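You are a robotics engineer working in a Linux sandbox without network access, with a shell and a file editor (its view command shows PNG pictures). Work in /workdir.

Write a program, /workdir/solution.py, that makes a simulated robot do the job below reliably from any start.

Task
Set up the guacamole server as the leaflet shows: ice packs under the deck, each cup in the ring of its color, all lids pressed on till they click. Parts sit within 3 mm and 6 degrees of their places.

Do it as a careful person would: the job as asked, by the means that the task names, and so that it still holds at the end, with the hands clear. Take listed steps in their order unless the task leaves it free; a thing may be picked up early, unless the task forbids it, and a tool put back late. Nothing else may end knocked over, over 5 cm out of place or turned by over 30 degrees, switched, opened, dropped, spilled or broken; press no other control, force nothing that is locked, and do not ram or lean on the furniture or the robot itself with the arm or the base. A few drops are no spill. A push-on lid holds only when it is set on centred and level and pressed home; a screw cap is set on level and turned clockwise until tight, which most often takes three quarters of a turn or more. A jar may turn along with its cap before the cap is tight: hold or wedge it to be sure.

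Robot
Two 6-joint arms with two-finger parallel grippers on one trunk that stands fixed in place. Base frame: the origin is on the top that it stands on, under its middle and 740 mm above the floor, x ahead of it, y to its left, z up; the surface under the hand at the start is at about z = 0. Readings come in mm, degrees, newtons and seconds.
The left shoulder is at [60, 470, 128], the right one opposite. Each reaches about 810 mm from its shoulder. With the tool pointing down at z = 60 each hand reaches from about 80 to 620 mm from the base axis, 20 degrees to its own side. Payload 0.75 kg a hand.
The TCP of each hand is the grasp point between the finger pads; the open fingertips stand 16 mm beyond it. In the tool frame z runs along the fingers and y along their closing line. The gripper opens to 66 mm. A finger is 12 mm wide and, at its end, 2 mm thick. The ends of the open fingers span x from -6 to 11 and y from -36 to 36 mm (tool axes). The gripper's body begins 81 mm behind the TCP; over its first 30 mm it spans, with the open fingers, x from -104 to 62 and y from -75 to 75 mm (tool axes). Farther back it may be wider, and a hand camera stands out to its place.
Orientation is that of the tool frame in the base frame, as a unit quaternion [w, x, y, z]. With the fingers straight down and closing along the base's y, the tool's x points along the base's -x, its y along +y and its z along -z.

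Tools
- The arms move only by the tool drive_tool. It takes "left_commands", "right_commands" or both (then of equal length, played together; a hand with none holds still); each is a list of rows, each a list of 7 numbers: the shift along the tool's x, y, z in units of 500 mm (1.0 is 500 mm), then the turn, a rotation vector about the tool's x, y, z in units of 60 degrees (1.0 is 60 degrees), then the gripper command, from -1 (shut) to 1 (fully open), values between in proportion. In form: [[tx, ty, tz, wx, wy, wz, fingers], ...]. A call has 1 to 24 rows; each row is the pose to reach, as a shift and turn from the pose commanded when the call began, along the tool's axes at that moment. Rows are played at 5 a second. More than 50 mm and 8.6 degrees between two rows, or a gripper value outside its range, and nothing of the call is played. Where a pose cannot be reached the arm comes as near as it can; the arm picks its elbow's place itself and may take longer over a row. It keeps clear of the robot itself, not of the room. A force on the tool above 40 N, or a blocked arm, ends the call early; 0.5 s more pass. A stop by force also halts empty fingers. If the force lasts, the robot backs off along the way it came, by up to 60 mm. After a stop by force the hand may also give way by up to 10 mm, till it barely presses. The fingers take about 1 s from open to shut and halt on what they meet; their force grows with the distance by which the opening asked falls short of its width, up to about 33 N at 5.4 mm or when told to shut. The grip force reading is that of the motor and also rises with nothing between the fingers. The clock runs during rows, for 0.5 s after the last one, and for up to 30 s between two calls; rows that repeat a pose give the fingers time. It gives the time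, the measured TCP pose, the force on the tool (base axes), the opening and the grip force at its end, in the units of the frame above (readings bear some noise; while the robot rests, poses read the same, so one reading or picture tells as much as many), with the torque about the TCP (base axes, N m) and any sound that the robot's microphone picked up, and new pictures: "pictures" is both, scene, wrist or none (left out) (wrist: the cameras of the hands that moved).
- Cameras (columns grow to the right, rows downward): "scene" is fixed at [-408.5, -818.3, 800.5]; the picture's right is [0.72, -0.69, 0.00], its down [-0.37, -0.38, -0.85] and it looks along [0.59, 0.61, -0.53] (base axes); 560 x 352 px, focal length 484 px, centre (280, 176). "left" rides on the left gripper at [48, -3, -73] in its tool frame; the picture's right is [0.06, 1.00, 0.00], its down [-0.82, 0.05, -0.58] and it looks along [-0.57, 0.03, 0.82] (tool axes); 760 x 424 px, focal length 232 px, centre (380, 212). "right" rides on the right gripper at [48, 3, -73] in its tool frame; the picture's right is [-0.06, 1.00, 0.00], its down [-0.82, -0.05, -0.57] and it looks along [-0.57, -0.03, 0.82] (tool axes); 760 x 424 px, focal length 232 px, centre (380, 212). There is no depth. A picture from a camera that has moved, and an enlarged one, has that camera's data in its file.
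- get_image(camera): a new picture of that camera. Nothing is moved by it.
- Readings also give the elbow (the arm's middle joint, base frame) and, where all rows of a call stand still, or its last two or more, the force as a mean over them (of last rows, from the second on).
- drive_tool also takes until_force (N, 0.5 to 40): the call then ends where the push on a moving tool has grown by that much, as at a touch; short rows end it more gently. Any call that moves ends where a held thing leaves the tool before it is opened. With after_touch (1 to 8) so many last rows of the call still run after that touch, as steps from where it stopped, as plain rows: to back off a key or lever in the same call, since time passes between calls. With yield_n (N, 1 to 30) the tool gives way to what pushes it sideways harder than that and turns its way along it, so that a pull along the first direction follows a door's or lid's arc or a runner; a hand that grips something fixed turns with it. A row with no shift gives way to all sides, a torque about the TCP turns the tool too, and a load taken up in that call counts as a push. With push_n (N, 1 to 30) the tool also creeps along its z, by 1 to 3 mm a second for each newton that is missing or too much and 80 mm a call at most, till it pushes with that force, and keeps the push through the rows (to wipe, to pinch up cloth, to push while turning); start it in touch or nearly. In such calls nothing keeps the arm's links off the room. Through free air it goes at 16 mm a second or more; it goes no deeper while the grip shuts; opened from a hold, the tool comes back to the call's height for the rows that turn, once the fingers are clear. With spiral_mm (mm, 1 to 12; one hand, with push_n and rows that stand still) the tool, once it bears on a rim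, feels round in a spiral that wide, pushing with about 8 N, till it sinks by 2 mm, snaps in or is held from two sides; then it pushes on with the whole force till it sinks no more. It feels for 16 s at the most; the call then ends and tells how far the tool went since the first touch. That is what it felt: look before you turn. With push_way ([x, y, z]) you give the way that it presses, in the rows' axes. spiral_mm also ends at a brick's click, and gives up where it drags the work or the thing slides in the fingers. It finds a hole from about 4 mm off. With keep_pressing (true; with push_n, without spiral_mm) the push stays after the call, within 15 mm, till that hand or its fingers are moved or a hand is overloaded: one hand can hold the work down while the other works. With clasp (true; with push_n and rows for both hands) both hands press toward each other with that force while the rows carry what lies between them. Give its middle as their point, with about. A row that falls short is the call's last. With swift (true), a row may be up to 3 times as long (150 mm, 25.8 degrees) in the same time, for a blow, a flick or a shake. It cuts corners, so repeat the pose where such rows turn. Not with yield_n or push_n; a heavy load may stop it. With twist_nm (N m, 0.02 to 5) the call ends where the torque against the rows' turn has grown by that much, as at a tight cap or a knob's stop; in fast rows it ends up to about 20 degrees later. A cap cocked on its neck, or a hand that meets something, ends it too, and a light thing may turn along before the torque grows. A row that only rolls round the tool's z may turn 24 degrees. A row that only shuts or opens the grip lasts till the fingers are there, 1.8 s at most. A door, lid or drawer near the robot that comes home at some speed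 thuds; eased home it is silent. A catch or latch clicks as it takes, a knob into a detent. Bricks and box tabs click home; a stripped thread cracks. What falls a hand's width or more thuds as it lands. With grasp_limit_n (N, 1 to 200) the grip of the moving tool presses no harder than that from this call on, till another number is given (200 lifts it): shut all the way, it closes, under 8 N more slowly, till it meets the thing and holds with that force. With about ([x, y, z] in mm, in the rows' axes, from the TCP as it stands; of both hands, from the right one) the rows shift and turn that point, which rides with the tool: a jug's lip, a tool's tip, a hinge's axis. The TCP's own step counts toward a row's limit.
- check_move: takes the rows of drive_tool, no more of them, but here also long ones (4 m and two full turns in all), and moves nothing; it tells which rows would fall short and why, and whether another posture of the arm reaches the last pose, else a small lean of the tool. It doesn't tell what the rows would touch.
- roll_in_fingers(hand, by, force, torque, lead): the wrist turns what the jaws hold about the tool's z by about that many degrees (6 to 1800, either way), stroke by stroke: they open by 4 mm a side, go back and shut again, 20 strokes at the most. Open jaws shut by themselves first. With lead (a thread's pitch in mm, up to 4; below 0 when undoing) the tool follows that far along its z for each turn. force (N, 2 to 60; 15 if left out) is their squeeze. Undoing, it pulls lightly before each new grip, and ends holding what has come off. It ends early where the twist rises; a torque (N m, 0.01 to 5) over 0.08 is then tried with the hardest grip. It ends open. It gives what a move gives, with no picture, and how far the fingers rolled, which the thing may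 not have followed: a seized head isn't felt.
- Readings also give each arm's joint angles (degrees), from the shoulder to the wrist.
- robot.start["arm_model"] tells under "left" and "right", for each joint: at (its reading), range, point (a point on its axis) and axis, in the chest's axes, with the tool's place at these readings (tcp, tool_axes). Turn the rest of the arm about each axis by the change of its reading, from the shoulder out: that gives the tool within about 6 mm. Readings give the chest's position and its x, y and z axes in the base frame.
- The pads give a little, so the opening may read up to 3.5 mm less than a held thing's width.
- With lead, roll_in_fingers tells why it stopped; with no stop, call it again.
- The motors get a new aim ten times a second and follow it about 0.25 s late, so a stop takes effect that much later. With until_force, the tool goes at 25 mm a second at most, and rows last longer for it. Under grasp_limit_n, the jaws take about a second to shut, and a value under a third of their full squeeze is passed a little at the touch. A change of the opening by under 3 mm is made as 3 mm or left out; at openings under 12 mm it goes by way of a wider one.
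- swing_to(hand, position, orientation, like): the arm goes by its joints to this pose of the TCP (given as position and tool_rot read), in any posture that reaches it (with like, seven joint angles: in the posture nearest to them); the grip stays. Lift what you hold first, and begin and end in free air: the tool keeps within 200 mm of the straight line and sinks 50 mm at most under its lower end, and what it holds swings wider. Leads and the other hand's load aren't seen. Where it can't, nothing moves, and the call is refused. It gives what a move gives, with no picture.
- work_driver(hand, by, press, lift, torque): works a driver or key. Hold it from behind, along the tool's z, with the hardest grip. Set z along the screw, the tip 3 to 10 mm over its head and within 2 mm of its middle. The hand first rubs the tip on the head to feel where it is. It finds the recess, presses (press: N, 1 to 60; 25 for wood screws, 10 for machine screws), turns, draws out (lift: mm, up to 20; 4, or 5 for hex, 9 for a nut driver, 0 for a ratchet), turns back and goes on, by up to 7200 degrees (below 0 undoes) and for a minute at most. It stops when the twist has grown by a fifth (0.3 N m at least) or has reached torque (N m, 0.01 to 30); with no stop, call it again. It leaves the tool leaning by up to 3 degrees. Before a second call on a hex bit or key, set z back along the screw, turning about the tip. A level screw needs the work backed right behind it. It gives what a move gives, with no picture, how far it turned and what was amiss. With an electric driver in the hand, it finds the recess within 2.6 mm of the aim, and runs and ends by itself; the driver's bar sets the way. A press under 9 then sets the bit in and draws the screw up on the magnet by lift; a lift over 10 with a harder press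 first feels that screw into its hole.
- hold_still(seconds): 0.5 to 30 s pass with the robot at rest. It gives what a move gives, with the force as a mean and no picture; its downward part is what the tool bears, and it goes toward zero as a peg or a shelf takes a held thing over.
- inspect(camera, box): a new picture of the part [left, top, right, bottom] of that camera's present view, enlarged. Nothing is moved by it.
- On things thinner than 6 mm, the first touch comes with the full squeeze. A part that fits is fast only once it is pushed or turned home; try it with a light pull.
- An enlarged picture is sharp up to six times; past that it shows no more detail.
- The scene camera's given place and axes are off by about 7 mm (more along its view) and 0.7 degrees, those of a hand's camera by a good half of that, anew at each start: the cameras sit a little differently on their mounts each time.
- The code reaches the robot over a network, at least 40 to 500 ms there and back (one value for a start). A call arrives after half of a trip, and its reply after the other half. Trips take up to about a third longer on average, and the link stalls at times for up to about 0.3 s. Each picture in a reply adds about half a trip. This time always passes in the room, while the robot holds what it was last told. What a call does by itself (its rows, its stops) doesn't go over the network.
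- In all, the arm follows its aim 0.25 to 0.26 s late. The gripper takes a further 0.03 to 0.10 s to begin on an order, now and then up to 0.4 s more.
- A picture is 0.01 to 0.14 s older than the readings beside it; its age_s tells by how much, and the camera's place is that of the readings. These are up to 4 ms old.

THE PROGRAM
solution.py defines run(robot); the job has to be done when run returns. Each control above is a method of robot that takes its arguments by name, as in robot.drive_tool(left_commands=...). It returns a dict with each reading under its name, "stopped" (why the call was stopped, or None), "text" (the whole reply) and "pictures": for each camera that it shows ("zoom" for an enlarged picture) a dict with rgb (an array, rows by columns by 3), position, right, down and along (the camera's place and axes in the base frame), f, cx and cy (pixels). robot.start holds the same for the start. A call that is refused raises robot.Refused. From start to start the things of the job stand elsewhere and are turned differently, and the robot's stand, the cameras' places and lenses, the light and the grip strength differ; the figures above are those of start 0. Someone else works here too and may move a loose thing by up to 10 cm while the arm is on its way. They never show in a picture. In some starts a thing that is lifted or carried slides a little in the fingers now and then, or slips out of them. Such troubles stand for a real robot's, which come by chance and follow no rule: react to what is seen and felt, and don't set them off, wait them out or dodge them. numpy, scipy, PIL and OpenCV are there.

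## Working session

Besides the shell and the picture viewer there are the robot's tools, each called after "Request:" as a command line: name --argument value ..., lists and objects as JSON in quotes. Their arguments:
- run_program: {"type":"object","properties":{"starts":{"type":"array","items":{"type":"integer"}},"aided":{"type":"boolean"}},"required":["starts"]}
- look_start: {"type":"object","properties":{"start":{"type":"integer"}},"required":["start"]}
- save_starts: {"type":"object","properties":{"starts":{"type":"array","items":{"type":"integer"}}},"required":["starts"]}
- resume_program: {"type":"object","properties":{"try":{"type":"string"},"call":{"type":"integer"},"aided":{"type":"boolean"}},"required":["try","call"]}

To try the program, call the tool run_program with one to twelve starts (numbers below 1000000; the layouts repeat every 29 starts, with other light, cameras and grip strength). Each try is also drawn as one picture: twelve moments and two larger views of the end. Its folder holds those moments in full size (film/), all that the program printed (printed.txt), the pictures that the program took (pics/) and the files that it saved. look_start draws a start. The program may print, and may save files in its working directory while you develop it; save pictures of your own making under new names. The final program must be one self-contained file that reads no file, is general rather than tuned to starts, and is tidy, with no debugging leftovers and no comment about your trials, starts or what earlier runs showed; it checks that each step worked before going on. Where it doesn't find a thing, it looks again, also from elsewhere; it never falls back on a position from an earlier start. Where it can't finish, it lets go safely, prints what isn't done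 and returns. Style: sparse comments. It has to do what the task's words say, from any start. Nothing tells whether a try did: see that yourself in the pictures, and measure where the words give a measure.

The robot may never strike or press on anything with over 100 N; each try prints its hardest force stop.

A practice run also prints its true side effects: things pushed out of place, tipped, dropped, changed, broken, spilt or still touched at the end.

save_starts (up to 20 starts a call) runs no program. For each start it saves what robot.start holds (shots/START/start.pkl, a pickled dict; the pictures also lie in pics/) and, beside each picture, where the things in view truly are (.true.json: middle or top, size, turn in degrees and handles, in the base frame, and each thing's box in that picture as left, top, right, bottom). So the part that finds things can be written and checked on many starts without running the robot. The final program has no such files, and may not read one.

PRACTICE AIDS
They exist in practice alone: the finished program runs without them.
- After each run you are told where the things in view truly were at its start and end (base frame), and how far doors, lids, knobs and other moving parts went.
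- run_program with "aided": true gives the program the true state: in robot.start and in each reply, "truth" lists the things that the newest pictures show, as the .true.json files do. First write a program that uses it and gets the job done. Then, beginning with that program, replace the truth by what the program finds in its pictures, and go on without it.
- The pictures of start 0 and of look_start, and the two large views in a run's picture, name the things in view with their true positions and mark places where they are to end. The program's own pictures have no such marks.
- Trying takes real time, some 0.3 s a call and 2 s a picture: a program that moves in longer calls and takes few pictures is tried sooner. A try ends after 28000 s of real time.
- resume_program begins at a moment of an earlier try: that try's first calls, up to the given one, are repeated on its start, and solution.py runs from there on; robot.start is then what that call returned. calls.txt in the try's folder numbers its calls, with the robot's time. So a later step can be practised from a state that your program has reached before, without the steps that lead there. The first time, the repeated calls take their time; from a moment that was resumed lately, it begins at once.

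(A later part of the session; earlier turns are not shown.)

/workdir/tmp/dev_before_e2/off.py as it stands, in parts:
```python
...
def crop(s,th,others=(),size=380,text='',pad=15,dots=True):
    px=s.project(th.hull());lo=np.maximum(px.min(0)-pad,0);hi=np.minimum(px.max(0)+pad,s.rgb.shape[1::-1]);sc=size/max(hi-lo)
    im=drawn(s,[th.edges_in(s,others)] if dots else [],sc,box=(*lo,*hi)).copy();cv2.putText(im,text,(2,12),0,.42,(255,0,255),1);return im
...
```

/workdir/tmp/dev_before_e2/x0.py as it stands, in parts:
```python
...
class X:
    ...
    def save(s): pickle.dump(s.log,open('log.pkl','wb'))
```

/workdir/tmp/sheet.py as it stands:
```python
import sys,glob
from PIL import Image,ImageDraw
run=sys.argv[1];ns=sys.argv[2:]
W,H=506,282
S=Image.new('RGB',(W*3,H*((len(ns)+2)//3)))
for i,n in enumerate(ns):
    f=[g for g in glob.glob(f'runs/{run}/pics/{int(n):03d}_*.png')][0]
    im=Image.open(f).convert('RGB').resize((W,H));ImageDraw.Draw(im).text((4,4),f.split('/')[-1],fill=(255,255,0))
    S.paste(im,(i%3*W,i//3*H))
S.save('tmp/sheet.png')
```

```bash
cd /workdir && sed -n 1260,1508p solution.py
```

```text
        cost, pose = min(((self.effort(arm, thing, T @ Z @ inv(thing.on_base)), T @ Z) for T in poses
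                          for Z in turns_of(thing.kind)), key=lambda way: way[0], default=(np.inf, None))
        if cost == np.inf:
            raise Trouble(f'the {thing.name} cannot be brought there as it is held')
        return pose

    def release(self, arm, thing, pose):
        arm.relax()
        thing.ride_on(None)
        thing.pose, arm.tip = pose, PADS
        arm.grip(min(FULL_OPENING, arm.width + 10), 4)
        arm.lift(26)

    def set_down(self, arm, thing, spots):
        pose = self.best_pose(arm, thing, spots)
        T = pose @ inv(thing.on_base)
        self.go(arm, arm.above(T, 35))
        arm.lower(T, (20, 8, 0))
        arm.press([3, 3])
        self.release(arm, thing, pose)

    def insert(self, arm, thing, T, slack):
        """Lowers the held part until the tool is at T; where it does not get there, it is lifted again."""
        grip = GRIPS[thing.kind]
        if arm.lower(T, [height for height in grip.sink + np.array([19, 11, 5, -8]) if height > 0]):
            arm.move(T, 4)
            arm.press([1.5, 1.5] if thing.kind == 'lid' else [3, 5, 5])
            if arm.rub_in(T, slack):
                return True
        arm.move(arm.above(T, max(grip.sink + 16, 10 - arm.way_to(T)[2])), 10)
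        return False

    def seat(self, arm, thing, base, seats):
        """Puts the held part into its seat on the base, again and again until it goes all the way."""
        grip, searched, failures = GRIPS[thing.kind], False, 0
        for _ in range(5):
            before = base.pose
            seat = inv(before) @ self.best_pose(arm, thing, [before @ S for S in seats])
            self.go(arm, arm.above(before @ seat @ inv(thing.on_base), grip.sink + 32))
            shot = arm.look()
            self.see_in_hand(arm, thing, shot)
            if self.locate(base, [shot]) or searched:
                if norm(offset(base.pose, before)) > 8:
                    continue
                if thing.kind == 'pack':  # it hides most of the tub, so the earlier views count for more
                    base.pose = nudged(before, 0.3 * offset(base.pose, before))
                aside = frame(turn(z=137 * failures) @ [1.3 * (failures > 1), 0, 0])
                slack = min(grip.slack + 0.6 * failures, 4.5)
                if self.insert(arm, thing, aside @ base.pose @ seat @ inv(thing.on_base), slack):
                    return self.release(arm, thing, base.pose @ seat)
                failures += 1
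            self.search(base)
            searched = True
        raise Trouble(f'the {thing.name} does not go into its place')

    def click_on(self, arm, lid, clicks, most=31):
        """Presses on the knob with the shut fingertips, harder and harder, until the lid clicks."""
        R = arm.goal[:3, :3]
        lowest = np.array([np.clip(2.5 - 60 * R[2, 0], -3, 8), 0, 16])
        T = frame(apply(lid.pose, GRIPS['lid'].top * UP), R) @ frame(-lowest)
        arm.grip(0, 2)
        if arm.lower(T, (15, 9)):
            arm.move(arm.above(T, 1), 3)
            for force in range(7, most + 1, 3):
                if self.clicks > clicks or norm(arm.force) > 34 or arm.way_to(T)[2] > 6:
                    break
                arm.press([force - 1.5, force, force])
            arm.press([8, 3])
        arm.move(arm.above(T, 20), 8)

    def sits(self, thing, base, seat):
        """Checks by sight that the part is in its seat; in doubt it looks from other sides too."""
        arm, shots, on_base = self.free_arm(thing.place), [], inv(base.pose) @ thing.pose
        for twist in (0, 50, -50):
            shots.append(self.view(arm, apply(base.pose @ seat, GRIPS[thing.kind].top * UP), 110, twist))
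            if thing.kind != 'deck':
                self.locate(base, shots)
            thing.pose = base.pose @ on_base
            if thing.colour:
                share = fit(thing, shots, IN_RING, self.things, reaches=(4, 3, 2, 2))
            else:
                share = fit(thing, shots, ANYHOW, self.things)
            wanted = (base.pose @ seat)[:3, 3]
            aside, rise = norm(thing.place - wanted[:2]), thing.hull()[:32, 2].max() - wanted[2]
            if share > 0.5 and aside < 2.7 and rise < 2.4:
                if thing.kind != 'deck':
                    thing.pose = base.pose @ on_base
                return True
        return False

    def back_off(self, arm):
        """Lifts the hand and empties it: what it still holds is set on a free spot."""
        thing = self.load_of(arm)
        if self.holds_on(arm):
            arm.lift(20)
            spots = self.free_spots(thing, np.clip(thing.place + [[-400], [400]], [90, -400], [480, 520]))
            spots.sort(key=lambda T: norm(T[:2, 3] - thing.place) / 2 + abs(norm(T[:3, 3] - arm.shoulder) - 400))
            self.set_down(arm, thing, spots[:30])
        elif not arm.parked:
            if thing:
                thing.ride_on(None)
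                thing.pose, arm.tip = flat(*thing.place, 0, bearing(thing.pose[:3, 0])), PADS
            arm.grip(min(arm.width + 20, FULL_OPENING))
            arm.lift(40)

    def recover(self):
        for arm in self.arms:
            for _ in range(3):
                try:
                    self.back_off(arm)
                    break
                except Trouble as trouble:
                    print('While backing off:', trouble)

    def bring(self, thing, base, seats):
        """One try to bring the part into one of the seats on the base; after a mishap the part is found anew."""
        clicks = self.clicks
        try:
            for _ in range(3):
                arm, handover = self.pick(thing, [base.pose @ seat for seat in seats])
                if handover is None:
                    self.seat(arm, thing, base, seats)
                    if thing.kind == 'lid' and self.clicks == clicks:
                        self.click_on(arm, thing, clicks)
                    if self.clicks > clicks if thing.kind == 'lid' else self.sits(thing, base, seats[0]):
                        return True
                    raise Trouble(f'the {thing.name} is not home')
                self.set_down(arm, thing, [handover])
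        except Trouble as trouble:
            print('Trying again:', trouble)
            clicked = thing.kind == 'lid' and self.clicks > clicks
            if clicked:
                thing.ride_on(None)
            self.recover()
            if clicked:
                return True
            self.search(thing)
        return False

    # ---- the steps of the leaflet

    def install(self, thing, base, seats):
        thing.ride_on(None)
        if not any(self.bring(thing, base, seats) for _ in range(6)):
            raise Trouble(f'the {thing.name} could not be put in its place')

    def nearest_loose(self, kind, place):
        return min((part for part in self.parts(kind) if not part.base), key=lambda part: norm(part.place - place))

    def put_packs(self):
        tub = self.parts('tub')[0]
        for bay in sorted((flat(x, 0, 6) for x in (-55, 55)), key=lambda S: (tub.pose @ S)[1, 3]):
            pack = self.nearest_loose('pack', (tub.pose @ bay)[:2, 3])
            self.install(pack, tub, [bay])
            pack.ride_on(tub)

    def put_deck(self):
        tub, deck = self.parts('tub')[0], self.parts('deck')[0]
        self.install(deck, tub, [S for S in (flat(0, 0, 43, yaw) for yaw in (0, 180)) if (tub.pose @ S)[0, 1] > -0.4])
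        tub.ride_on(deck)

    def cups(self):
        return [thing for colour in RINGS for thing in self.things if thing.colour == colour]

    def secure(self, cup):
        """Puts the cup in its ring unless it is seen to be there; tells whether it was."""
        deck, ring = self.parts('deck')[0], flat(*RINGS[cup.colour], -15)
        if cup.base is deck:
            if self.sits(cup, deck, ring):
                return True
            print(f'The {cup.name} has left its ring.')
            self.search(cup)
        self.install(cup, deck, [ring])
        cup.ride_on(deck)
        return False

    def put_cups(self):
        for cup in self.cups():
            self.secure(cup)

    def close(self, cup):
        for _ in range(6):
            lid = self.nearest_loose('lid', cup.place)
            if norm(lid.place - cup.place) > 45 or cup.pose[2, 3] < 20:
                self.secure(cup)
            if self.bring(lid, self.parts('deck')[0], [flat(*RINGS[cup.colour], LID_ON_CUP - 14)]):
                break
        else:
            raise Trouble(f'the {cup.name} could not be closed')
        self.things.remove(lid)
        cup.kind = 'closed cup'

    def put_lids(self):
        for cup in sorted(self.cups(), key=lambda cup: -cup.place[1]):
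            self.close(cup)
            self.secure(cup)

    def has_lid(self, cup):
        lid, shots = lid_of(cup), self.views_round(cup.place)
        return fit(lid, shots, IN_RING, reaches=(4, 3, 2, 2)) > least_share(lid, shots)

    def close_again(self, cup, force):
        """Presses the lid home once more, or fetches it if it has left the cup."""
        if not self.has_lid(cup):
            lid, cup.kind = lid_of(cup), 'cup'
            self.search(cup)
            if not self.has_lid(cup):
                print(f'The lid has come off the {cup.name}.')
                self.things.append(lid)
                self.search(lid)
                return self.close(cup)
            cup.kind = 'closed cup'
        self.secure(cup)
        arm, grasp, _ = self.plan(cup, [cup.pose])
        arm.opening = 0
        try:
            self.go(arm, arm.above(cup.pose @ grasp, 30))
            self.click_on(arm, lid_of(cup), self.clicks, force)
        except Trouble as trouble:
            print('While pressing:', trouble)
            self.recover()

    def review(self):
        for force in (22, 25, 28, 31):
            for cup in self.cups():
                if not self.all_latched:
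                    self.close_again(cup, force)
            if all(self.secure(cup) for cup in self.cups()) and self.all_latched:
                return
        raise Trouble('not all cups stay closed and in their rings')


def run(robot):
    job = Job(robot)
    steps = [('finding the parts', job.survey), ('ice packs', job.put_packs), ('deck', job.put_deck),
             ('cups', job.put_cups), ('lids', job.put_lids), ('last check', job.review)]
    try:
        while steps:
            steps[0][1]()
            del steps[0]
        print('The server is set up.')
    except Exception as error:
        print(f'Not done: {", ".join(name for name, _ in steps)} ({error}).')
        job.recover()
    for arm in job.arms:
        try:
            job.park(arm)
        except Trouble as trouble:
            print('While parking:', trouble)
```

```bash
cd /workdir && cat > tmp/films.py <<'E'
import glob,sys
from PIL import Image,ImageDraw
runs=sorted(glob.glob('runs/069_*'))+sorted(glob.glob('runs/070_*'))
for part,rs in enumerate((runs[:6],runs[6:])):
    W,H=300,188
    S=Image.new('RGB',(W*5,H*len(rs)))
    for r,run in enumerate(rs):
        fs=sorted(glob.glob(run+'/film/*.png'))[3:8]
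        for c,f in enumerate(fs):
            im=Image.open(f).convert('RGB');w,h=im.size
            im=im.crop((int(w*.15),int(h*.25),int(w*.85),int(h*.95))).resize((W,H))
            ImageDraw.Draw(im).text((3,3),run[-4:]+' '+f.split('/')[-1],fill=(255,255,0))
            S.paste(im,(c*W,r*H))
    S.save(f'tmp/films{part}.png')
E
python tmp/films.py
```

```text
(no output)
```

```bash
cd /workdir && cat > tmp/blue.py <<'E'
import glob,cv2,numpy as np
for run in sorted(glob.glob('runs/069_*'))+sorted(glob.glob('runs/070_*')):
    out=[]
    for f in sorted(glob.glob(run+'/pics/*.png')):
        n=int(f.split('/')[-1][:3])
        if not 130<n<330: continue
        h=cv2.cvtColor(cv2.imread(f),cv2.COLOR_BGR2HSV)
        c=int(((h[...,0]>98)&(h[...,0]<115)&(h[...,1]>110)&(h[...,2]>50)).sum())
        out.append(f"{n}{f.split('_')[-1][0]}:{c//100}")
    print(run[5:],' '.join(out))
E
python tmp/blue.py
```

```text
069_start1013 132l:17 136l:8 143l:9 145l:0 156l:15 160r:0 164r:0 171r:0 173r:0 185r:12 188r:0 192r:0 198r:0 201r:8 212r:8 215r:0 219r:0 225r:0 228r:15 239r:3 242r:0 246r:0 252r:0 255r:0 266r:5 269r:0 273r:0 279r:0 281r:7 293r:0 295r:0 297r:0 302r:0 308r:0 310r:0 329r:0
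069_start1014 135l:79 137l:0 141l:0 148l:0 152l:14 165r:20 167r:4 172r:0 178r:3 180r:22 192r:9 195r:0 199r:0 205r:0 208r:9 219r:3 222r:0 226r:0 232r:0 235r:0 246r:1 248r:0 253r:0 259r:0 261r:0 273r:0 275r:0 279r:0 286r:0 288r:1 300r:0 302r:0 304r:0 308r:0 315r:0 317r:0
069_start1015 131l:32 133l:0 135l:1 139l:6 142l:0 146l:0 150l:1 157l:4 164l:2 167l:7 169l:0 172l:0 176l:2 182l:7 185l:0 195l:1 199r:0 203r:0 209r:0 213r:3 225r:1 228r:0 232r:0 239r:0 242r:3 255l:2 259r:0 263r:0 269r:0 274r:2 286r:0 290l:0 294l:0 300l:0 303l:0 314l:0 317r:0 322r:0 328r:0
069_start1016 133l:82 135l:48 137l:172 142l:362 148l:476 151l:717 162l:177 164l:3 168l:1 175l:22 178l:0 189l:31 193r:0 197r:0 203r:0 206r:8 217r:3 220r:0 224r:0 230r:0 232r:1 245l:20 248l:0 252l:0 258l:0 260l:8 272l:7 275r:0 280r:0 286r:0 288r:0 300r:0 302r:0 306r:0 312r:0 315r:0 327l:0 329l:6
069_start1017 132l:5 135l:24 139l:10 146l:27 149l:13 162l:13 165r:2 169r:0 176r:1 178r:21 190r:13 193r:0 197r:0 203r:0 216l:21 220l:0 226l:19 228l:8 240l:6 243l:0 247l:0 253l:0 255l:1 267l:1 270r:6 275r:0 281r:6 283r:1 295r:0 298l:0 302l:0 309l:0 311l:3 322l:0 324l:0 327l:0
069_start1018 136l:96 138l:2 142l:0 149l:1 151l:0 162l:12 166r:20 170r:12 177r:21 179r:10 191r:8 193r:0 198r:0 204r:0 206r:3 218r:1 221r:0 225r:0 231r:0 234r:0 245r:1 248r:0 252r:0 264r:0 267r:1 269r:12 273r:0 277r:0 283r:0 286r:0 297r:0 301r:0 305r:0 311r:0 317r:0 329r:0
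070_start1019 131l:143 133l:39 138l:20 144l:53 148l:18 160l:26 164r:0 168r:0 174r:0 177r:8 189r:10 191r:0 195r:0 202r:0 210r:0 213r:0 215r:0 220r:0 224r:0 230r:0 234r:4 247l:13 249l:1 253l:0 259l:0 262l:3 273l:2 277r:0 281r:0 287r:0 289r:3 301r:0 303r:2 307r:0 314r:2 316r:5 329l:0
070_start1020 132l:247 139l:340 141l:453 153l:121 155l:27 159l:22 166l:19 168l:2 179l:17 183r:0 187r:0 193r:0 196r:30 208r:15 210r:0 213r:0 216r:0 219r:0 223r:0 229r:0 233r:9 248l:13 251r:0 255r:0 262r:0 264r:2 276r:15 278r:0 282r:0 289r:0 291r:4 302r:0 305r:1 309r:1 315r:1 317r:10
070_start1021 134l:36 137l:0 141l:0 148l:0 150l:0 161l:4 165r:0 169r:0 176r:0 178r:4 190r:1 192r:0 197r:0 203r:0 207r:0 220r:0 223l:1 227l:0 234l:1 236l:0 248l:1 251r:0 255r:0 262r:0 264r:0 276r:0 278r:0 282r:0 288r:0 291r:0 302r:0 304r:0 306r:0 311r:0 317r:0 319r:7
070_start1022 141r:21 143r:49 147r:11 151l:161 163l:32 165l:41 167l:1 171l:0 178l:1 181l:3 200r:48 202r:58 205r:18 210l:1 228r:53 231r:53 234r:17 238l:4 250l:6 252l:3 256l:4 260l:1 262l:9 265l:2 269r:4 273r:5 279r:8 281r:1 292r:5 294r:0 298r:0 305r:0 307r:6 318r:6 321r:0 325r:0
070_start1023 132l:132 134l:34 139l:2 145l:38 149l:18 161l:17 163l:0 168l:0 174l:0 177l:12 189l:9 191l:0 195l:0 202l:0 204l:20 216l:14 218l:0 222l:0 229l:0 231l:2 243l:2 246r:0 250r:0 257r:0 261r:5 276l:0 279l:0 283l:0 289l:0 291l:0 303l:2 305l:1 307l:0 312l:0 318l:0 320l:0
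070_start1024 132l:132 134l:0 138l:0 145l:0 149l:26 166l:23 169l:12 173l:0 180l:14 182l:18 194l:5 197r:0 202r:0 208r:0 221l:24 225l:15 231l:23 234l:16 245l:11 249r:0 253r:0 259r:0 262r:0 275l:8 278r:0 282r:0 288r:0 291r:13 302r:0 306l:0 310l:0 316l:0 318l:1
```

View /workdir/tmp/films1.png

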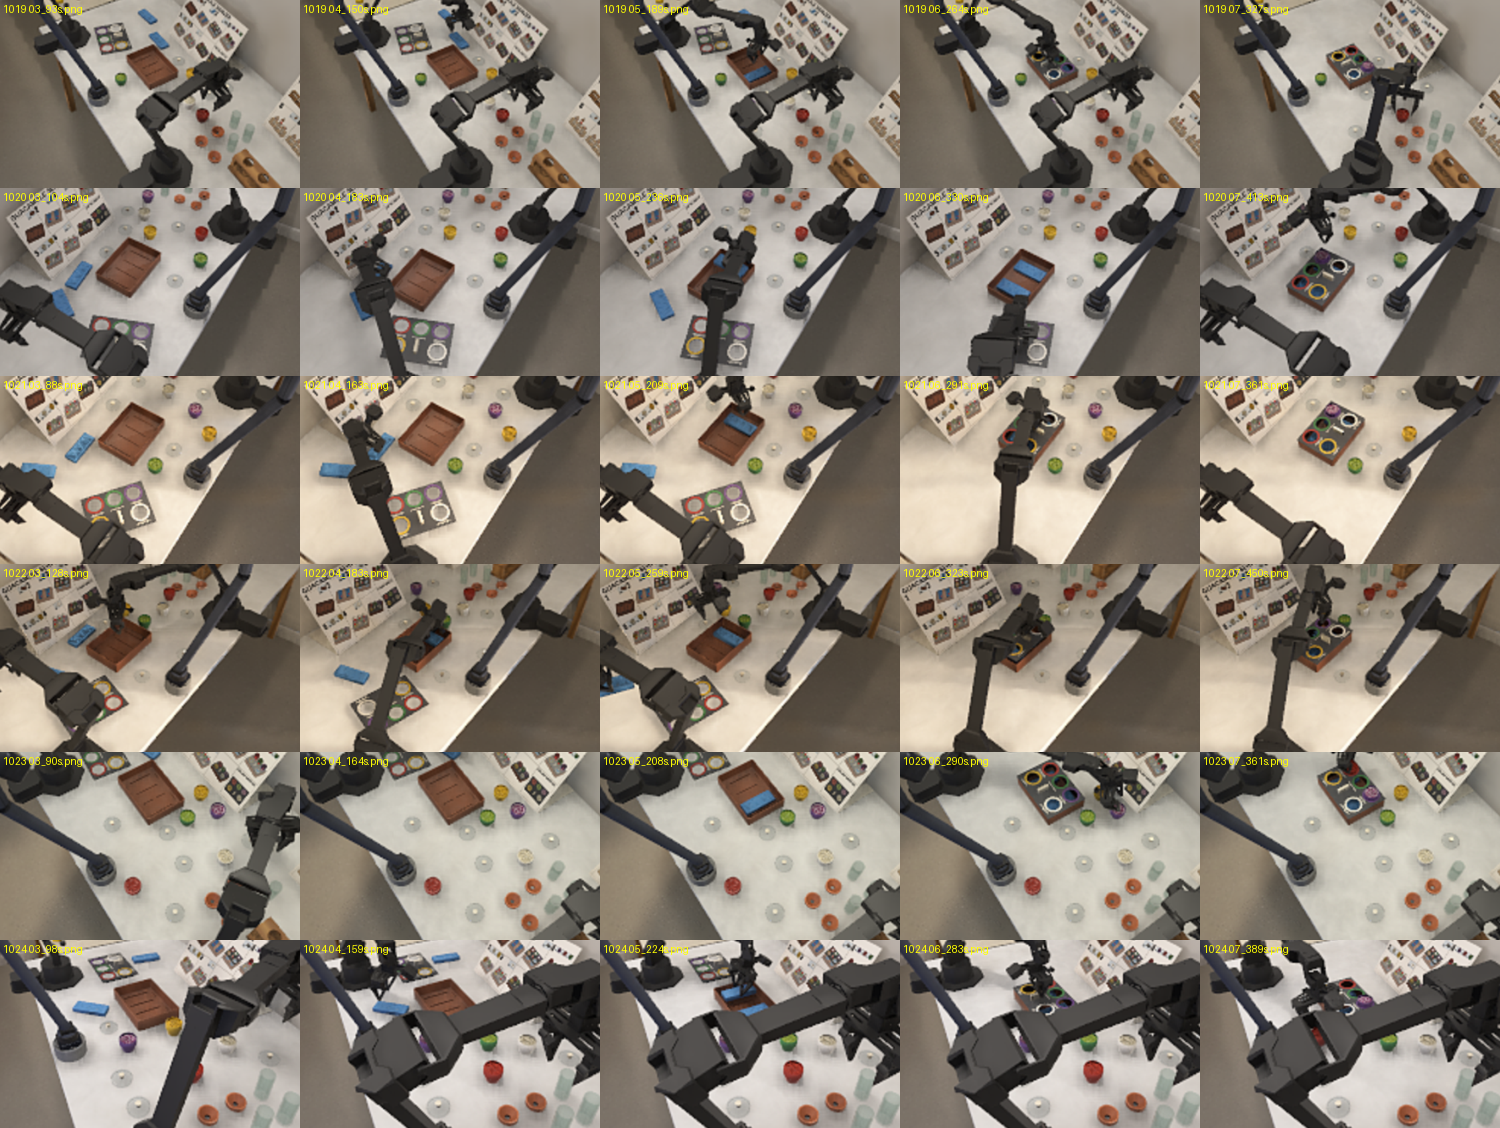

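```bash
cd /workdir && diff solution.py tmp/final_b.py && printf 'def run(robot):\n    return\n' > solution.py && echo stub in place
```

```text
stub in place
```

Request:
resume_program --try "070_start1022" --call 231 --aided true

```text
start 1022: the program ran to its end; ended at 481 s after 0 calls; force stops 0; side effects: none; picture: runs/071_start1022/film.png
truly, at the start (base frame, mm): ice tub middle [301.0, -16.0, 25.0], turned -90.0 degrees; ice pack middle [407.0, 262.0, 10.0], turned -72.0 degrees; ice pack middle [469.0, 38.0, 10.0], turned 4.0 degrees; cup deck middle [198.0, 269.0, 18.0], turned 74.0 degrees; green cup middle [302.0, -183.0, 23.0], turned -6.0 degrees; red cup middle [332.0, -412.0, 23.0], turned 69.0 degrees; purple cup middle [559.0, -287.0, 23.0], turned -15.0 degrees; yellow cup middle [424.0, -193.0, 23.0], turned -25.0 degrees; white cup middle [291.0, -302.0, 23.0], turned -86.0 degrees; cup lid middle [68.0, -147.0, 11.0], turned 81.0 degrees; cup lid middle [132.0, 49.0, 11.0], turned 57.0 degrees; cup lid middle [198.0, -364.0, 11.0], turned 26.0 degrees; cup lid middle [542.0, -393.0, 11.0], turned -29.0 degrees; cup lid middle [444.0, -83.0, 11.0], turned -90.0 degrees; tall glass middle [427.0, -498.0, 45.0], turned -90.0 degrees; pit collar middle [342.0, -493.0, 12.0], turned -90.0 degrees
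truly, at the end (base frame, mm): ice tub middle [301.0, -16.0, 25.0], turned -90.0 degrees; ice pack middle [300.0, 40.0, 16.0], turned -90.0 degrees; ice pack middle [302.0, -71.0, 16.0], turned 90.0 degrees; cup deck middle [300.0, -19.0, 64.0], turned -90.0 degrees; green cup middle [302.0, -183.0, 23.0], turned -6.0 degrees; red cup middle [332.0, -412.0, 23.0], turned 69.0 degrees; purple cup middle [559.0, -287.0, 23.0], turned -15.0 degrees; yellow cup middle [424.0, -193.0, 23.0], turned -25.0 degrees; white cup middle [291.0, -302.0, 23.0], turned -86.0 degrees; cup lid middle [68.0, -147.0, 11.0], turned 81.0 degrees; cup lid middle [132.0, 49.0, 11.0], turned 57.0 degrees; cup lid middle [198.0, -364.0, 11.0], turned 26.0 degrees; cup lid middle [542.0, -393.0, 11.0], turned -29.0 degrees; cup lid middle [444.0, -83.0, 11.0], turned -90.0 degrees; guacamole server leaflet middle [631.0, 16.0, 133.0], turned -89.0 degrees; lever rod middle [377.0, 726.0, 7.0], turned 90.0 degrees
```

Request:
resume_program --try "070_start1020" --call 179 --aided true

```text
start 1020: the program ran to its end; ended at 433 s after 0 calls; force stops 0; side effects: none; picture: runs/072_start1020/film.png
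truly, at the start (base frame, mm): ice tub middle [313.0, -19.0, 25.0], turned -91.0 degrees; ice pack middle [433.0, 256.0, 10.0], turned -119.0 degrees; ice pack middle [464.0, 116.0, 10.0], turned 7.0 degrees; cup deck middle [169.0, 265.0, 18.0], turned -157.0 degrees; green cup middle [85.0, -196.0, 23.0], turned -126.0 degrees; red cup middle [148.0, -333.0, 23.0], turned -53.0 degrees; purple cup middle [474.0, -417.0, 23.0], turned -163.0 degrees; yellow cup middle [340.0, -221.0, 23.0], turned -18.0 degrees; white cup middle [424.0, -306.0, 23.0], turned 101.0 degrees; cup lid middle [129.0, -67.0, 11.0], turned -161.0 degrees; cup lid middle [263.0, -335.0, 11.0], turned -118.0 degrees; cup lid middle [455.0, -196.0, 11.0], turned -117.0 degrees; cup lid middle [514.0, -303.0, 11.0], turned 11.0 degrees; cup lid middle [446.0, -45.0, 11.0], turned -90.0 degrees; tall glass middle [427.0, -498.0, 45.0], turned -90.0 degrees; pit collar middle [342.0, -493.0, 12.0], turned -90.0 degrees
truly, at the end (base frame, mm): ice tub middle [302.0, 49.0, 25.0], turned -90.0 degrees; ice pack middle [303.0, 106.0, 16.0], turned -91.0 degrees; ice pack middle [300.0, -4.0, 16.0], turned 89.0 degrees; cup deck middle [303.0, 50.0, 61.0], turned -90.0 degrees; green cup middle [85.0, -196.0, 23.0], turned -126.0 degrees; red cup middle [148.0, -333.0, 23.0], turned -53.0 degrees; purple cup middle [349.0, -21.0, 51.0], turned -150.0 degrees; yellow cup middle [340.0, -221.0, 23.0], turned -18.0 degrees; white cup middle [424.0, -306.0, 23.0], turned 101.0 degrees; cup lid middle [129.0, -67.0, 11.0], turned -161.0 degrees; cup lid middle [263.0, -335.0, 11.0], turned -118.0 degrees; cup lid middle [455.0, -196.0, 11.0], turned -117.0 degrees; cup lid middle [514.0, -303.0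, 11.0], turned 11.0 degrees; cup lid middle [446.0, -45.0, 11.0], turned -90.0 degrees; pit collar middle [254.0, -493.0, 12.0], turned -90.0 degrees; pit collar middle [342.0, -493.0, 12.0], turned -90.0 degrees
```

```bash
cd /workdir && cp tmp/final_b.py solution.py && wc -l solution.py && cat > tmp/slips.py <<'E'
import glob
from PIL import Image,ImageDraw
rows=[('069_start1015',[131,135,139,142]),('069_start1016',None),('069_start1018',[221,225,231,234]),('070_start1019',[191,195,202,210])]
for run,_ in rows:
    print(run,[int(f.split('/')[-1][:3]) for f in sorted(glob.glob(f'runs/{run}/pics/*.png'))])
E
python tmp/slips.py
```

```text
1508 solution.py
069_start1015 [0, 0, 0, 6, 10, 12, 15, 19, 21, 25, 28, 30, 34, 38, 40, 43, 47, 50, 54, 57, 59, 62, 65, 67, 72, 75, 78, 82, 89, 92, 103, 106, 110, 117, 119, 131, 133, 135, 139, 142, 146, 150, 157, 164, 167, 169, 172, 176, 182, 185, 195, 199, 203, 209, 213, 225, 228, 232, 239, 242, 255, 259, 263, 269, 274, 286, 290, 294, 300, 303, 314, 317, 322, 328, 330, 343, 345, 347, 351, 357, 360, 378, 380, 384, 388, 394, 396, 417, 419, 422, 427, 433, 435, 455, 457, 460, 464, 470, 472, 492, 494, 496, 500, 507, 509, 527, 529, 532, 535, 537, 539]
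069_start1016 [0, 0, 0, 6, 10, 12, 15, 19, 21, 25, 27, 30, 34, 38, 40, 43, 47, 50, 54, 56, 59, 61, 64, 66, 70, 73, 77, 81, 88, 94, 106, 110, 114, 121, 129, 133, 135, 137, 142, 148, 151, 162, 164, 168, 175, 178, 189, 193, 197, 203, 206, 217, 220, 224, 230, 232, 245, 248, 252, 258, 260, 272, 275, 280, 286, 288, 300, 302, 306, 312, 315, 327, 329, 332, 336, 342, 344, 365, 367, 369, 373, 380, 382, 403, 405, 408, 412, 418, 421, 439, 441, 443, 448, 454, 456, 474, 477, 479, 483, 489, 491, 509, 511, 514, 516, 518, 520]
069_start1018 [0, 0, 0, 6, 10, 12, 15, 19, 22, 26, 29, 31, 35, 39, 41, 44, 48, 51, 55, 58, 60, 63, 66, 68, 72, 75, 80, 85, 92, 95, 107, 111, 115, 122, 124, 136, 138, 142, 149, 151, 162, 166, 170, 177, 179, 191, 193, 198, 204, 206, 218, 221, 225, 231, 234, 245, 248, 252, 264, 267, 269, 273, 277, 283, 286, 297, 301, 305, 311, 317, 329, 331, 335, 339, 345, 347, 368, 370, 374, 378, 384, 386, 408, 410, 412, 416, 422, 425, 445, 447, 450, 454, 460, 462, 480, 482, 484, 488, 494, 496, 516, 518, 520, 522, 524, 526]
070_start1019 [0, 0, 0, 6, 10, 12, 15, 19, 22, 26, 28, 31, 35, 39, 41, 44, 48, 50, 54, 57, 59, 62, 65, 67, 71, 74, 77, 81, 88, 91, 103, 106, 110, 117, 120, 131, 133, 138, 144, 148, 160, 164, 168, 174, 177, 189, 191, 195, 202, 210, 213, 215, 220, 224, 230, 234, 247, 249, 253, 259, 262, 273, 277, 281, 287, 289, 301, 303, 307, 314, 316, 329, 331, 333, 337, 343, 345, 364, 366, 370, 374, 380, 382, 403, 405, 408, 413, 419, 421, 440, 442, 444, 448, 454, 456, 467, 469, 471, 475, 482, 484, 505, 507, 510, 512, 514, 516]
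```

```bash
cd /workdir && diff solution.py tmp/final_b.py && echo "real program in place"; cat runs/070_start1022/pics/200_right.json; echo; sed -n 326,350p solution.py; ls runs/070_start1022/pics/*.png | xargs -n1 basename | tr '\n' ' '; echo; sed -n 140,300p runs/070_start1022/calls.txt | awk '{printf "%s:%s ", $1,$2}'; python tmp/sheet.py 070_start1022 181 200 205 210 228 234 238 250 252 256 260 262 265 269 292
```

```text
real program in place
{"position": [229.2, 39.9, 222.2], "right": [0.6597, 0.7495, -0.0555], "down": [0.6361, -0.5175, 0.5724], "along": [0.4003, -0.4129, -0.818], "f": 232.3, "cx": 380.0, "cy": 212.0, "age_s": 0.045}
            except self.robot.Refused:
                return
            self.command, self.synced, self.goal, self.aimed = T, True, self.pose, self.q

    def grip(self, opening, rows=3):
        self.opening = opening
        self.play([self.command] * rows)

    def look(self):
        self.play([self.command], pictures='wrist')
        if self.hand not in self.reply['pictures']:
            return Shot(self, self.robot.get_image(camera=self.hand)['pictures'][self.hand])
        return Shot(self, self.reply['pictures'][self.hand])


# ---------------------------------------------------------------- pictures

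FINGER_HULLS = [np.array([(8.5, 0, 16), (8.5, 2.5, 16), (-2, 0, 16), (-28, 7, -57), (19, 24, -33), (19, 6, -38)]),
                np.array([(25, 7, -44), (25, 25, -42), (25.5, 29, -47), (22, 30, -56), (15, 34, -69), (-28, 7, -57),
                          (-20, 7, -72)])]
# hue, its tolerance, least and greatest saturation
HUES = {'red': (1, 9, .35, 1), 'brown': (18, 7, .22, 1), 'yellow': (44, 7, .42, 1), 'green': (100, 35, .22, 1),
        'blue': (212, 8, .35, 1), 'purple': (298, 38, .12, 1), 'cream': (48, 15, .05, .26)}


000_left.png 000_right.png 000_scene.png 006_left.png 010_left.png 012_left.png 015_left.png 019_left.png 022_left.png 026_left.png 029_left.png 031_left.png 036_right.png 040_right.png 042_right.png 045_right.png 049_right.png 051_right.png 055_right.png 058_right.png 060_right.png 063_right.png 066_right.png 068_right.png 072_left.png 075_left.png 078_left.png 082_left.png 089_left.png 092_left.png 105_right.png 108_left.png 113_left.png 119_left.png 122_left.png 141_right.png 143_right.png 147_right.png 151_left.png 163_left.png 165_left.png 167_left.png 171_left.png 178_left.png 181_left.png 200_right.png 202_right.png 205_right.png 210_left.png 228_right.png 231_right.png 234_right.png 238_left.png 250_left.png 252_left.png 256_left.png 260_left.png 262_left.png 265_left.png 269_right.png 273_right.png 279_right.png 281_right.png 292_right.png 294_right.png 298_right.png 305_right.png 307_right.png 318_right.png 321_right.png 325_right.png 331_right.png 334_right.png 347_right.png 349_right.png 353_right.png 360_right.png 362_right.png 373_right.png 376_right.png 380_right.png 386_right.png 388_right.png 400_right.png 402_right.png 406_right.png 412_right.png 414_right.png 426_right.png 428_right.png 430_right.png 434_right.png 440_right.png 442_right.png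 460_right.png 462_right.png 465_left.png 469_left.png 476_left.png 478_left.png 498_left.png 500_left.png 504_right.png 508_right.png 514_right.png 516_right.png 535_right.png 537_right.png 539_right.png 543_right.png 549_right.png 551_right.png 569_right.png 571_right.png 573_right.png 577_right.png 583_right.png 585_right.png 603_right.png 605_right.png 607_right.png 609_right.png 611_right.png 613_right.png 
140:302.1 141:303.0 142:305.2 143:306.1 144:307.0 145:309.4 146:311.3 147:312.2 148:316.7 149:319.8 150:320.7 151:322.8 152:323.9 153:325.0 154:326.9 155:328.2 156:329.3 157:330.2 158:331.4 159:332.3 160:333.4 161:334.5 162:335.8 163:336.9 164:338.6 165:343.3 166:347.1 167:348.0 168:352.4 169:353.3 170:357.6 171:358.5 172:359.4 173:363.6 174:366.5 175:371.3 176:372.2 177:374.3 178:375.4 179:376.5 180:378.4 181:379.7 182:380.8 183:381.9 184:383.0 185:383.9 186:384.9 187:385.8 188:386.9 189:388.0 190:389.7 191:394.4 192:398.2 193:399.1 194:403.5 195:404.4 196:408.7 197:409.6 198:410.5 199:414.7 200:417.6 201:422.4 202:423.3 203:425.2 204:426.3 205:427.4 206:429.3 207:430.6 208:432.3 209:434.0 210:435.7 211:439.9 212:441.4 213:442.3 214:445.1 215:446.1 216:450.4 217:451.3 218:452.2 219:453.8 220:455.8 221:458.5 222:459.4 223:463.9 224:464.8 225:469.1 226:470.0 227:470.9 228:475.4 229:478.9 230:479.8 231:480.9 232:482.8 233:484.7 234:485.6 235:487.9 236:488.8 237:489.7 238:492.0 239:493.9 240:494.8 241:495.9 242:496.8 243:498.2 244:499.3 245:500.4 246:502.3 247:503.6 248:505.3 249:507.4 250:509.1 251:512.3 252:513.2 253:516.8 254:517.7 255:518.7 256:520.6 257:522.5 258:523.5 259:525.7 260:526.6 261:527.5 262:529.6 263:531.9 264:532.8 265:536.4 266:537.3 267:539.4 268:541.1 269:542.2 270:544.1 271:546.2 272:547.5 273:549.2 274:551.8 275:553.5 276:555.2 277:556.1 278:559.4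 279:560.3 280:561.3 281:563.2 282:565.1 283:566.0 284:568.3 285:569.2 286:570.1 287:572.2 288:574.5 289:575.4 290:580.1 291:583.2 292:584.1 293:586.2 294:587.9 295:589.0 296:590.9 297:593.0 298:594.3 299:596.0 300:598.6 
```

View /workdir/tmp/sheet.png

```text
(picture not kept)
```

```bash
cd /workdir && diff solution.py tmp/final_b.py && echo "real program in place"; cat > tmp/align.py <<'E'
import glob,numpy as np
want={1013:156,1014:165,1015:195,1016:189,1017:162,1018:162,1019:160,1021:161,1022:292,1023:161,1024:166}
for s,pic in want.items():
    run=[r for r in glob.glob(f'runs/*_start{s}') if r[5:8] in('069','070')][0]
    t=np.array([0]+[float(l.split()[1]) for l in open(run+'/calls.txt')]);d=np.r_[0,np.diff(t)]
    ns=sorted({int(f.split('/')[-1][:3]) for f in glob.glob(run+'/pics/*.png')})[1:]
    best=None
    for dur in np.arange(.7,1.9,.05):
        cost=np.zeros(70);back=[]
        for n in ns:
            M=np.array([[cost[p] if 0<=o-p<=3 else 1e9 for p in range(70)] for o in range(70)])
            back.append(M.argmin(1))
            cost=M.min(1)+np.array([min(abs(d[n-o]-dur),1) if 0<n-o<len(d) else 1e6 for o in range(70)])
        if best is None or cost.min()<best[0]:
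            o=cost.argmin();os=[]
            for b in back[::-1]: os.append(o);o=b[o]
            best=(cost.min(),dur,dict(zip(ns,os[::-1])))
    print(run,pic,'-> call',pic-best[2][pic],round(best[0],1),round(best[1],2))
E
python tmp/align.py
cat > tmp/slips.py <<'E'
import glob
from PIL import Image,ImageDraw
rows=[('069_start1015',[142,146,150,157]),('069_start1016',[110,114,121,129]),('069_start1018',[248,252,264,267]),('070_start1019',[195,202,210,213])]
W,H=380,212
S=Image.new('RGB',(W*4,H*4))
for r,(run,ns) in enumerate(rows):
    for c,n in enumerate(ns):
        f=glob.glob(f'runs/{run}/pics/{n:03d}_*.png')[0]
        im=Image.open(f).convert('RGB').resize((W,H));ImageDraw.Draw(im).text((4,4),run[-4:]+' '+f.split('/')[-1],fill=(255,0,0))
        S.paste(im,(c*W,r*H))
S.save('tmp/slips.png')
E
python tmp/slips.py
```

```text
real program in place
runs/069_start1013 156 -> call 130 3.2 0.8
runs/069_start1014 165 -> call 134 4.2 0.9
runs/069_start1015 195 -> call 164 4.4 0.8
runs/069_start1016 189 -> call 159 2.1 0.8
runs/069_start1017 162 -> call 134 2.6 0.8
runs/069_start1018 162 -> call 133 3.3 0.9
runs/070_start1019 160 -> call 132 2.2 0.8
runs/070_start1021 161 -> call 131 2.6 1.0
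runs/070_start1022 292 -> call 252 0.7 0.9
runs/070_start1023 161 -> call 132 1.0 0.9
runs/070_start1024 166 -> call 136 3.4 1.0
```

View /workdir/tmp/slips.png

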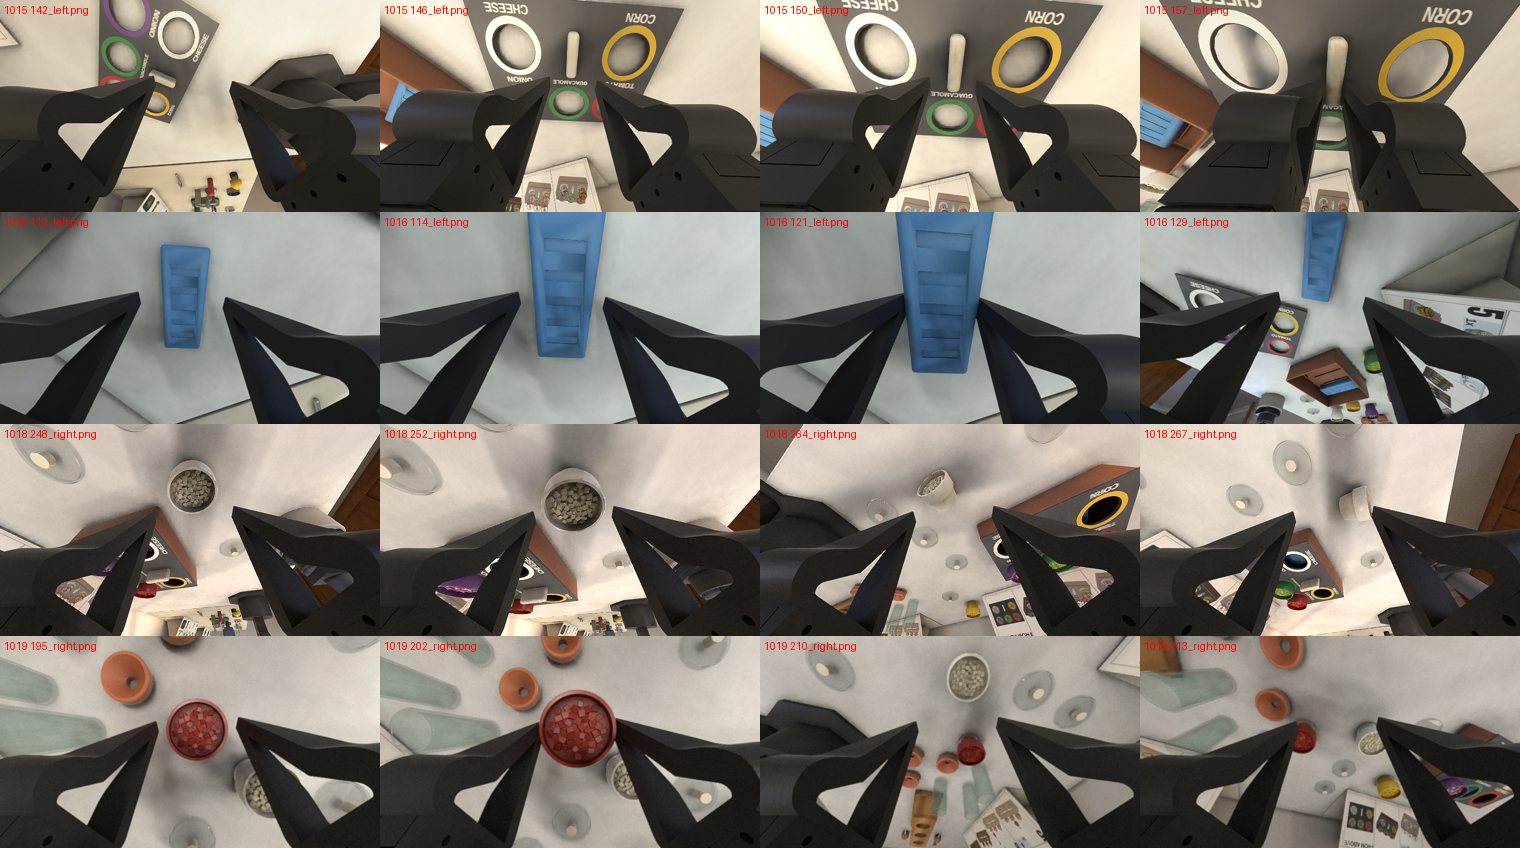

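```bash
cd /workdir && diff solution.py tmp/final_b.py && printf 'def run(robot):\n    return\n' > solution.py && echo stub in place
```

```text
stub in place
```

Request:
resume_program --try "069_start1013" --call 130

```text
start 1013: the program ran to its end; ended at 245 s after 0 calls; force stops 0; side effects: none; picture: runs/073_start1013/film.png
truly, at the start (base frame, mm): ice tub middle [188.0, 16.0, 25.0], turned -5.0 degrees; ice pack middle [356.0, 287.0, 10.0], turned 63.0 degrees; ice pack middle [398.0, 57.0, 10.0], turned 28.0 degrees; cup deck middle [121.0, 253.0, 18.0], turned -152.0 degrees; green cup middle [257.0, -130.0, 23.0], turned -101.0 degrees; red cup middle [335.0, -442.0, 23.0], turned 117.0 degrees; purple cup middle [450.0, -344.0, 23.0], turned 66.0 degrees; yellow cup middle [425.0, -232.0, 23.0], turned -123.0 degrees; white cup middle [325.0, -254.0, 23.0], turned -48.0 degrees; cup lid middle [103.0, -125.0, 11.0], turned -3.0 degrees; cup lid middle [-16.0, -263.0, 11.0], turned 95.0 degrees; cup lid middle [559.0, -440.0, 11.0], turned 146.0 degrees; cup lid middle [402.0, -82.0, 11.0], turned 26.0 degrees; tall glass middle [377.0, -548.0, 45.0], turned -90.0 degrees; pit collar middle [292.0, -543.0, 12.0], turned -90.0 degrees; guacamole server leaflet middle [583.0, -70.0, 133.0], turned -90.0 degrees
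truly, at the end (base frame, mm): ice tub middle [188.0, 16.0, 25.0], turned -5.0 degrees; ice pack middle [134.0, 20.0, 16.0], turned -4.0 degrees; ice pack middle [244.0, 11.0, 16.0], turned -4.0 degrees; cup deck middle [189.0, 16.0, 61.0], turned 175.0 degrees; green cup middle [257.0, -130.0, 23.0], turned -101.0 degrees; red cup middle [335.0, -442.0, 23.0], turned 117.0 degrees; purple cup middle [450.0, -344.0, 23.0], turned 66.0 degrees; yellow cup middle [425.0, -232.0, 23.0], turned -123.0 degrees; white cup middle [325.0, -254.0, 23.0], turned -48.0 degrees; cup lid middle [103.0, -125.0, 11.0], turned -3.0 degrees; cup lid middle [-16.0, -263.0, 11.0], turned 95.0 degrees; cup lid middle [174.0, -294.0, 11.0], turned -107.0 degrees; cup lid middle [559.0, -440.0, 11.0], turned 146.0 degrees; cup lid middle [402.0, -82.0, 11.0], turned 26.0 degrees; tall glass middle [377.0, -548.0, 45.0], turned -90.0 degrees; pit collar middle [292.0, -543.0, 12.0], turned -90.0 degrees
```

Request:
resume_program --try "069_start1014" --call 134

```text
start 1014: the program ran to its end; ended at 299 s after 0 calls; force stops 0; side effects: none; picture: runs/074_start1014/film.png
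truly, at the start (base frame, mm): ice tub middle [257.0, -70.0, 25.0], turned -90.0 degrees; ice pack middle [486.0, 205.0, 10.0], turned 8.0 degrees; ice pack middle [418.0, 14.0, 10.0], turned 6.0 degrees; cup deck middle [184.0, 265.0, 18.0], turned 48.0 degrees; green cup middle [110.0, -165.0, 23.0], turned 112.0 degrees; red cup middle [54.0, -310.0, 23.0], turned 78.0 degrees; purple cup middle [336.0, -323.0, 23.0], turned -69.0 degrees; yellow cup middle [402.0, -212.0, 23.0], turned -66.0 degrees; white cup middle [223.0, -327.0, 23.0], turned -82.0 degrees; cup lid middle [512.0, -413.0, 11.0], turned 122.0 degrees; cup lid middle [213.0, -240.0, 11.0], turned -82.0 degrees; cup lid middle [265.0, -458.0, 11.0], turned 89.0 degrees; cup lid middle [396.0, -447.0, 11.0], turned 47.0 degrees; cup lid middle [416.0, -115.0, 11.0], turned 87.0 degrees; tall glass middle [377.0, -548.0, 45.0], turned -90.0 degrees; pit collar middle [292.0, -543.0, 12.0], turned -90.0 degrees
truly, at the end (base frame, mm): ice tub middle [257.0, -70.0, 25.0], turned -90.0 degrees; ice pack middle [257.0, -15.0, 16.0], turned -90.0 degrees; ice pack middle [258.0, -124.0, 16.0], turned 91.0 degrees; cup deck middle [256.0, -70.0, 61.0], turned -90.0 degrees; green cup middle [110.0, -165.0, 23.0], turned 112.0 degrees; red cup middle [54.0, -310.0, 23.0], turned 78.0 degrees; purple cup middle [336.0, -323.0, 23.0], turned -69.0 degrees; yellow cup middle [402.0, -212.0, 23.0], turned -66.0 degrees; white cup middle [223.0, -327.0, 23.0], turned -82.0 degrees; cup lid middle [213.0, -240.0, 11.0], turned -82.0 degrees; cup lid middle [265.0, -458.0, 11.0], turned 89.0 degrees; cup lid middle [396.0, -447.0, 11.0], turned 47.0 degrees; cup lid middle [416.0, -115.0, 11.0], turned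 87.0 degrees; lever rod middle [327.0, 676.0, 7.0], turned 90.0 degrees; guacamole server leaflet middle [576.0, -134.0, 133.0], turned -90.0 degrees; squeezer head middle [220.0, 794.0, 41.0], turned -90.0 degrees
```

Request:
resume_program --try "069_start1015" --call 164

```text
start 1015: the program ran to its end; ended at 333 s after 0 calls; force stops 0; side effects: none; picture: runs/075_start1015/film.png
truly, at the start (base frame, mm): ice tub middle [211.0, 104.0, 25.0], turned 10.0 degrees; ice pack middle [496.0, 426.0, 10.0], turned -174.0 degrees; ice pack middle [470.0, 132.0, 10.0], turned -26.0 degrees; cup deck middle [271.0, 387.0, 18.0], turned -123.0 degrees; green cup middle [39.0, -86.0, 23.0], turned 91.0 degrees; red cup middle [335.0, -294.0, 23.0], turned -95.0 degrees; purple cup middle [590.0, -239.0, 23.0], turned -177.0 degrees; yellow cup middle [451.0, -87.0, 23.0], turned 11.0 degrees; white cup middle [353.0, -71.0, 23.0], turned -131.0 degrees; cup lid middle [240.0, -62.0, 11.0], turned 161.0 degrees; cup lid middle [402.0, -181.0, 11.0], turned -161.0 degrees; cup lid middle [232.0, -290.0, 11.0], turned -116.0 degrees; cup lid middle [504.0, -255.0, 11.0], turned -89.0 degrees; cup lid middle [464.0, 5.0, 11.0], turned -97.0 degrees; guacamole server leaflet middle [641.0, 68.0, 133.0], turned -92.0 degrees; pit collar middle [342.0, -393.0, 12.0], turned -90.0 degrees
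truly, at the end (base frame, mm): ice tub middle [211.0, 104.0, 25.0], turned 10.0 degrees; ice pack middle [265.0, 113.0, 16.0], turned -170.0 degrees; ice pack middle [158.0, 95.0, 16.0], turned 10.0 degrees; cup deck middle [211.0, 104.0, 61.0], turned -170.0 degrees; green cup middle [39.0, -86.0, 23.0], turned 91.0 degrees; red cup middle [335.0, -294.0, 23.0], turned -95.0 degrees; purple cup middle [590.0, -239.0, 23.0], turned -177.0 degrees; yellow cup middle [451.0, -87.0, 23.0], turned 11.0 degrees; white cup middle [353.0, -71.0, 23.0], turned -131.0 degrees; cup lid middle [240.0, -62.0, 11.0], turned 161.0 degrees; cup lid middle [402.0, -181.0, 11.0], turned -161.0 degrees; cup lid middle [232.0, -290.0, 11.0], turned -116.0 degrees; cup lid middle [504.0, -255.0, 11.0], turned -89.0 degrees; cup lid middle [464.0, 5.0, 11.0], turned -97.0 degrees; tall glass middle [342.0, -480.0, 45.0], turned -90.0 degrees; pit collar middle [254.0, -480.0, 12.0], turned -90.0 degrees
```

Request:
resume_program --try "069_start1016" --call 159

```text
start 1016: the program ran to its end; ended at 313 s after 0 calls; force stops 0; side effects: none; picture: runs/076_start1016/film.png
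truly, at the start (base frame, mm): ice tub middle [310.0, 39.0, 25.0], turned -89.0 degrees; ice pack middle [508.0, 390.0, 10.0], turned 146.0 degrees; ice pack middle [454.0, 216.0, 10.0], turned -3.0 degrees; cup deck middle [257.0, 319.0, 18.0], turned 130.0 degrees; green cup middle [465.0, 78.0, 23.0], turned -112.0 degrees; red cup middle [469.0, -149.0, 23.0], turned -3.0 degrees; purple cup middle [335.0, -283.0, 23.0], turned -99.0 degrees; yellow cup middle [299.0, -158.0, 23.0], turned 25.0 degrees; white cup middle [185.0, -234.0, 23.0], turned -13.0 degrees; cup lid middle [127.0, -73.0, 11.0], turned -78.0 degrees; cup lid middle [523.0, -385.0, 11.0], turned 38.0 degrees; cup lid middle [64.0, -209.0, 11.0], turned 49.0 degrees; cup lid middle [479.0, -20.0, 11.0], turned -80.0 degrees; cup lid middle [488.0, -252.0, 11.0], turned -48.0 degrees; pit collar middle [342.0, -443.0, 12.0], turned -90.0 degrees; pit collar middle [254.0, -443.0, 12.0], turned -90.0 degrees
truly, at the end (base frame, mm): ice tub middle [310.0, 39.0, 25.0], turned -89.0 degrees; ice pack middle [309.0, 93.0, 16.0], turned 91.0 degrees; ice pack middle [311.0, -16.0, 16.0], turned 91.0 degrees; cup deck middle [310.0, 38.0, 61.0], turned -89.0 degrees; green cup middle [465.0, 78.0, 23.0], turned -112.0 degrees; red cup middle [469.0, -149.0, 23.0], turned -3.0 degrees; purple cup middle [335.0, -283.0, 23.0], turned -99.0 degrees; yellow cup middle [299.0, -158.0, 23.0], turned 25.0 degrees; white cup middle [185.0, -234.0, 23.0], turned -13.0 degrees; cup lid middle [127.0, -73.0, 11.0], turned -78.0 degrees; cup lid middle [523.0, -385.0, 11.0], turned 38.0 degrees; cup lid middle [64.0, -209.0, 11.0], turned 49.0 degrees; cup lid middle [479.0, -20.0, 11.0], turned -80.0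 degrees; cup lid middle [488.0, -252.0, 11.0], turned -48.0 degrees; tall glass middle [342.0, -530.0, 45.0], turned -90.0 degrees; pit collar middle [254.0, -443.0, 12.0], turned -90.0 degrees
```

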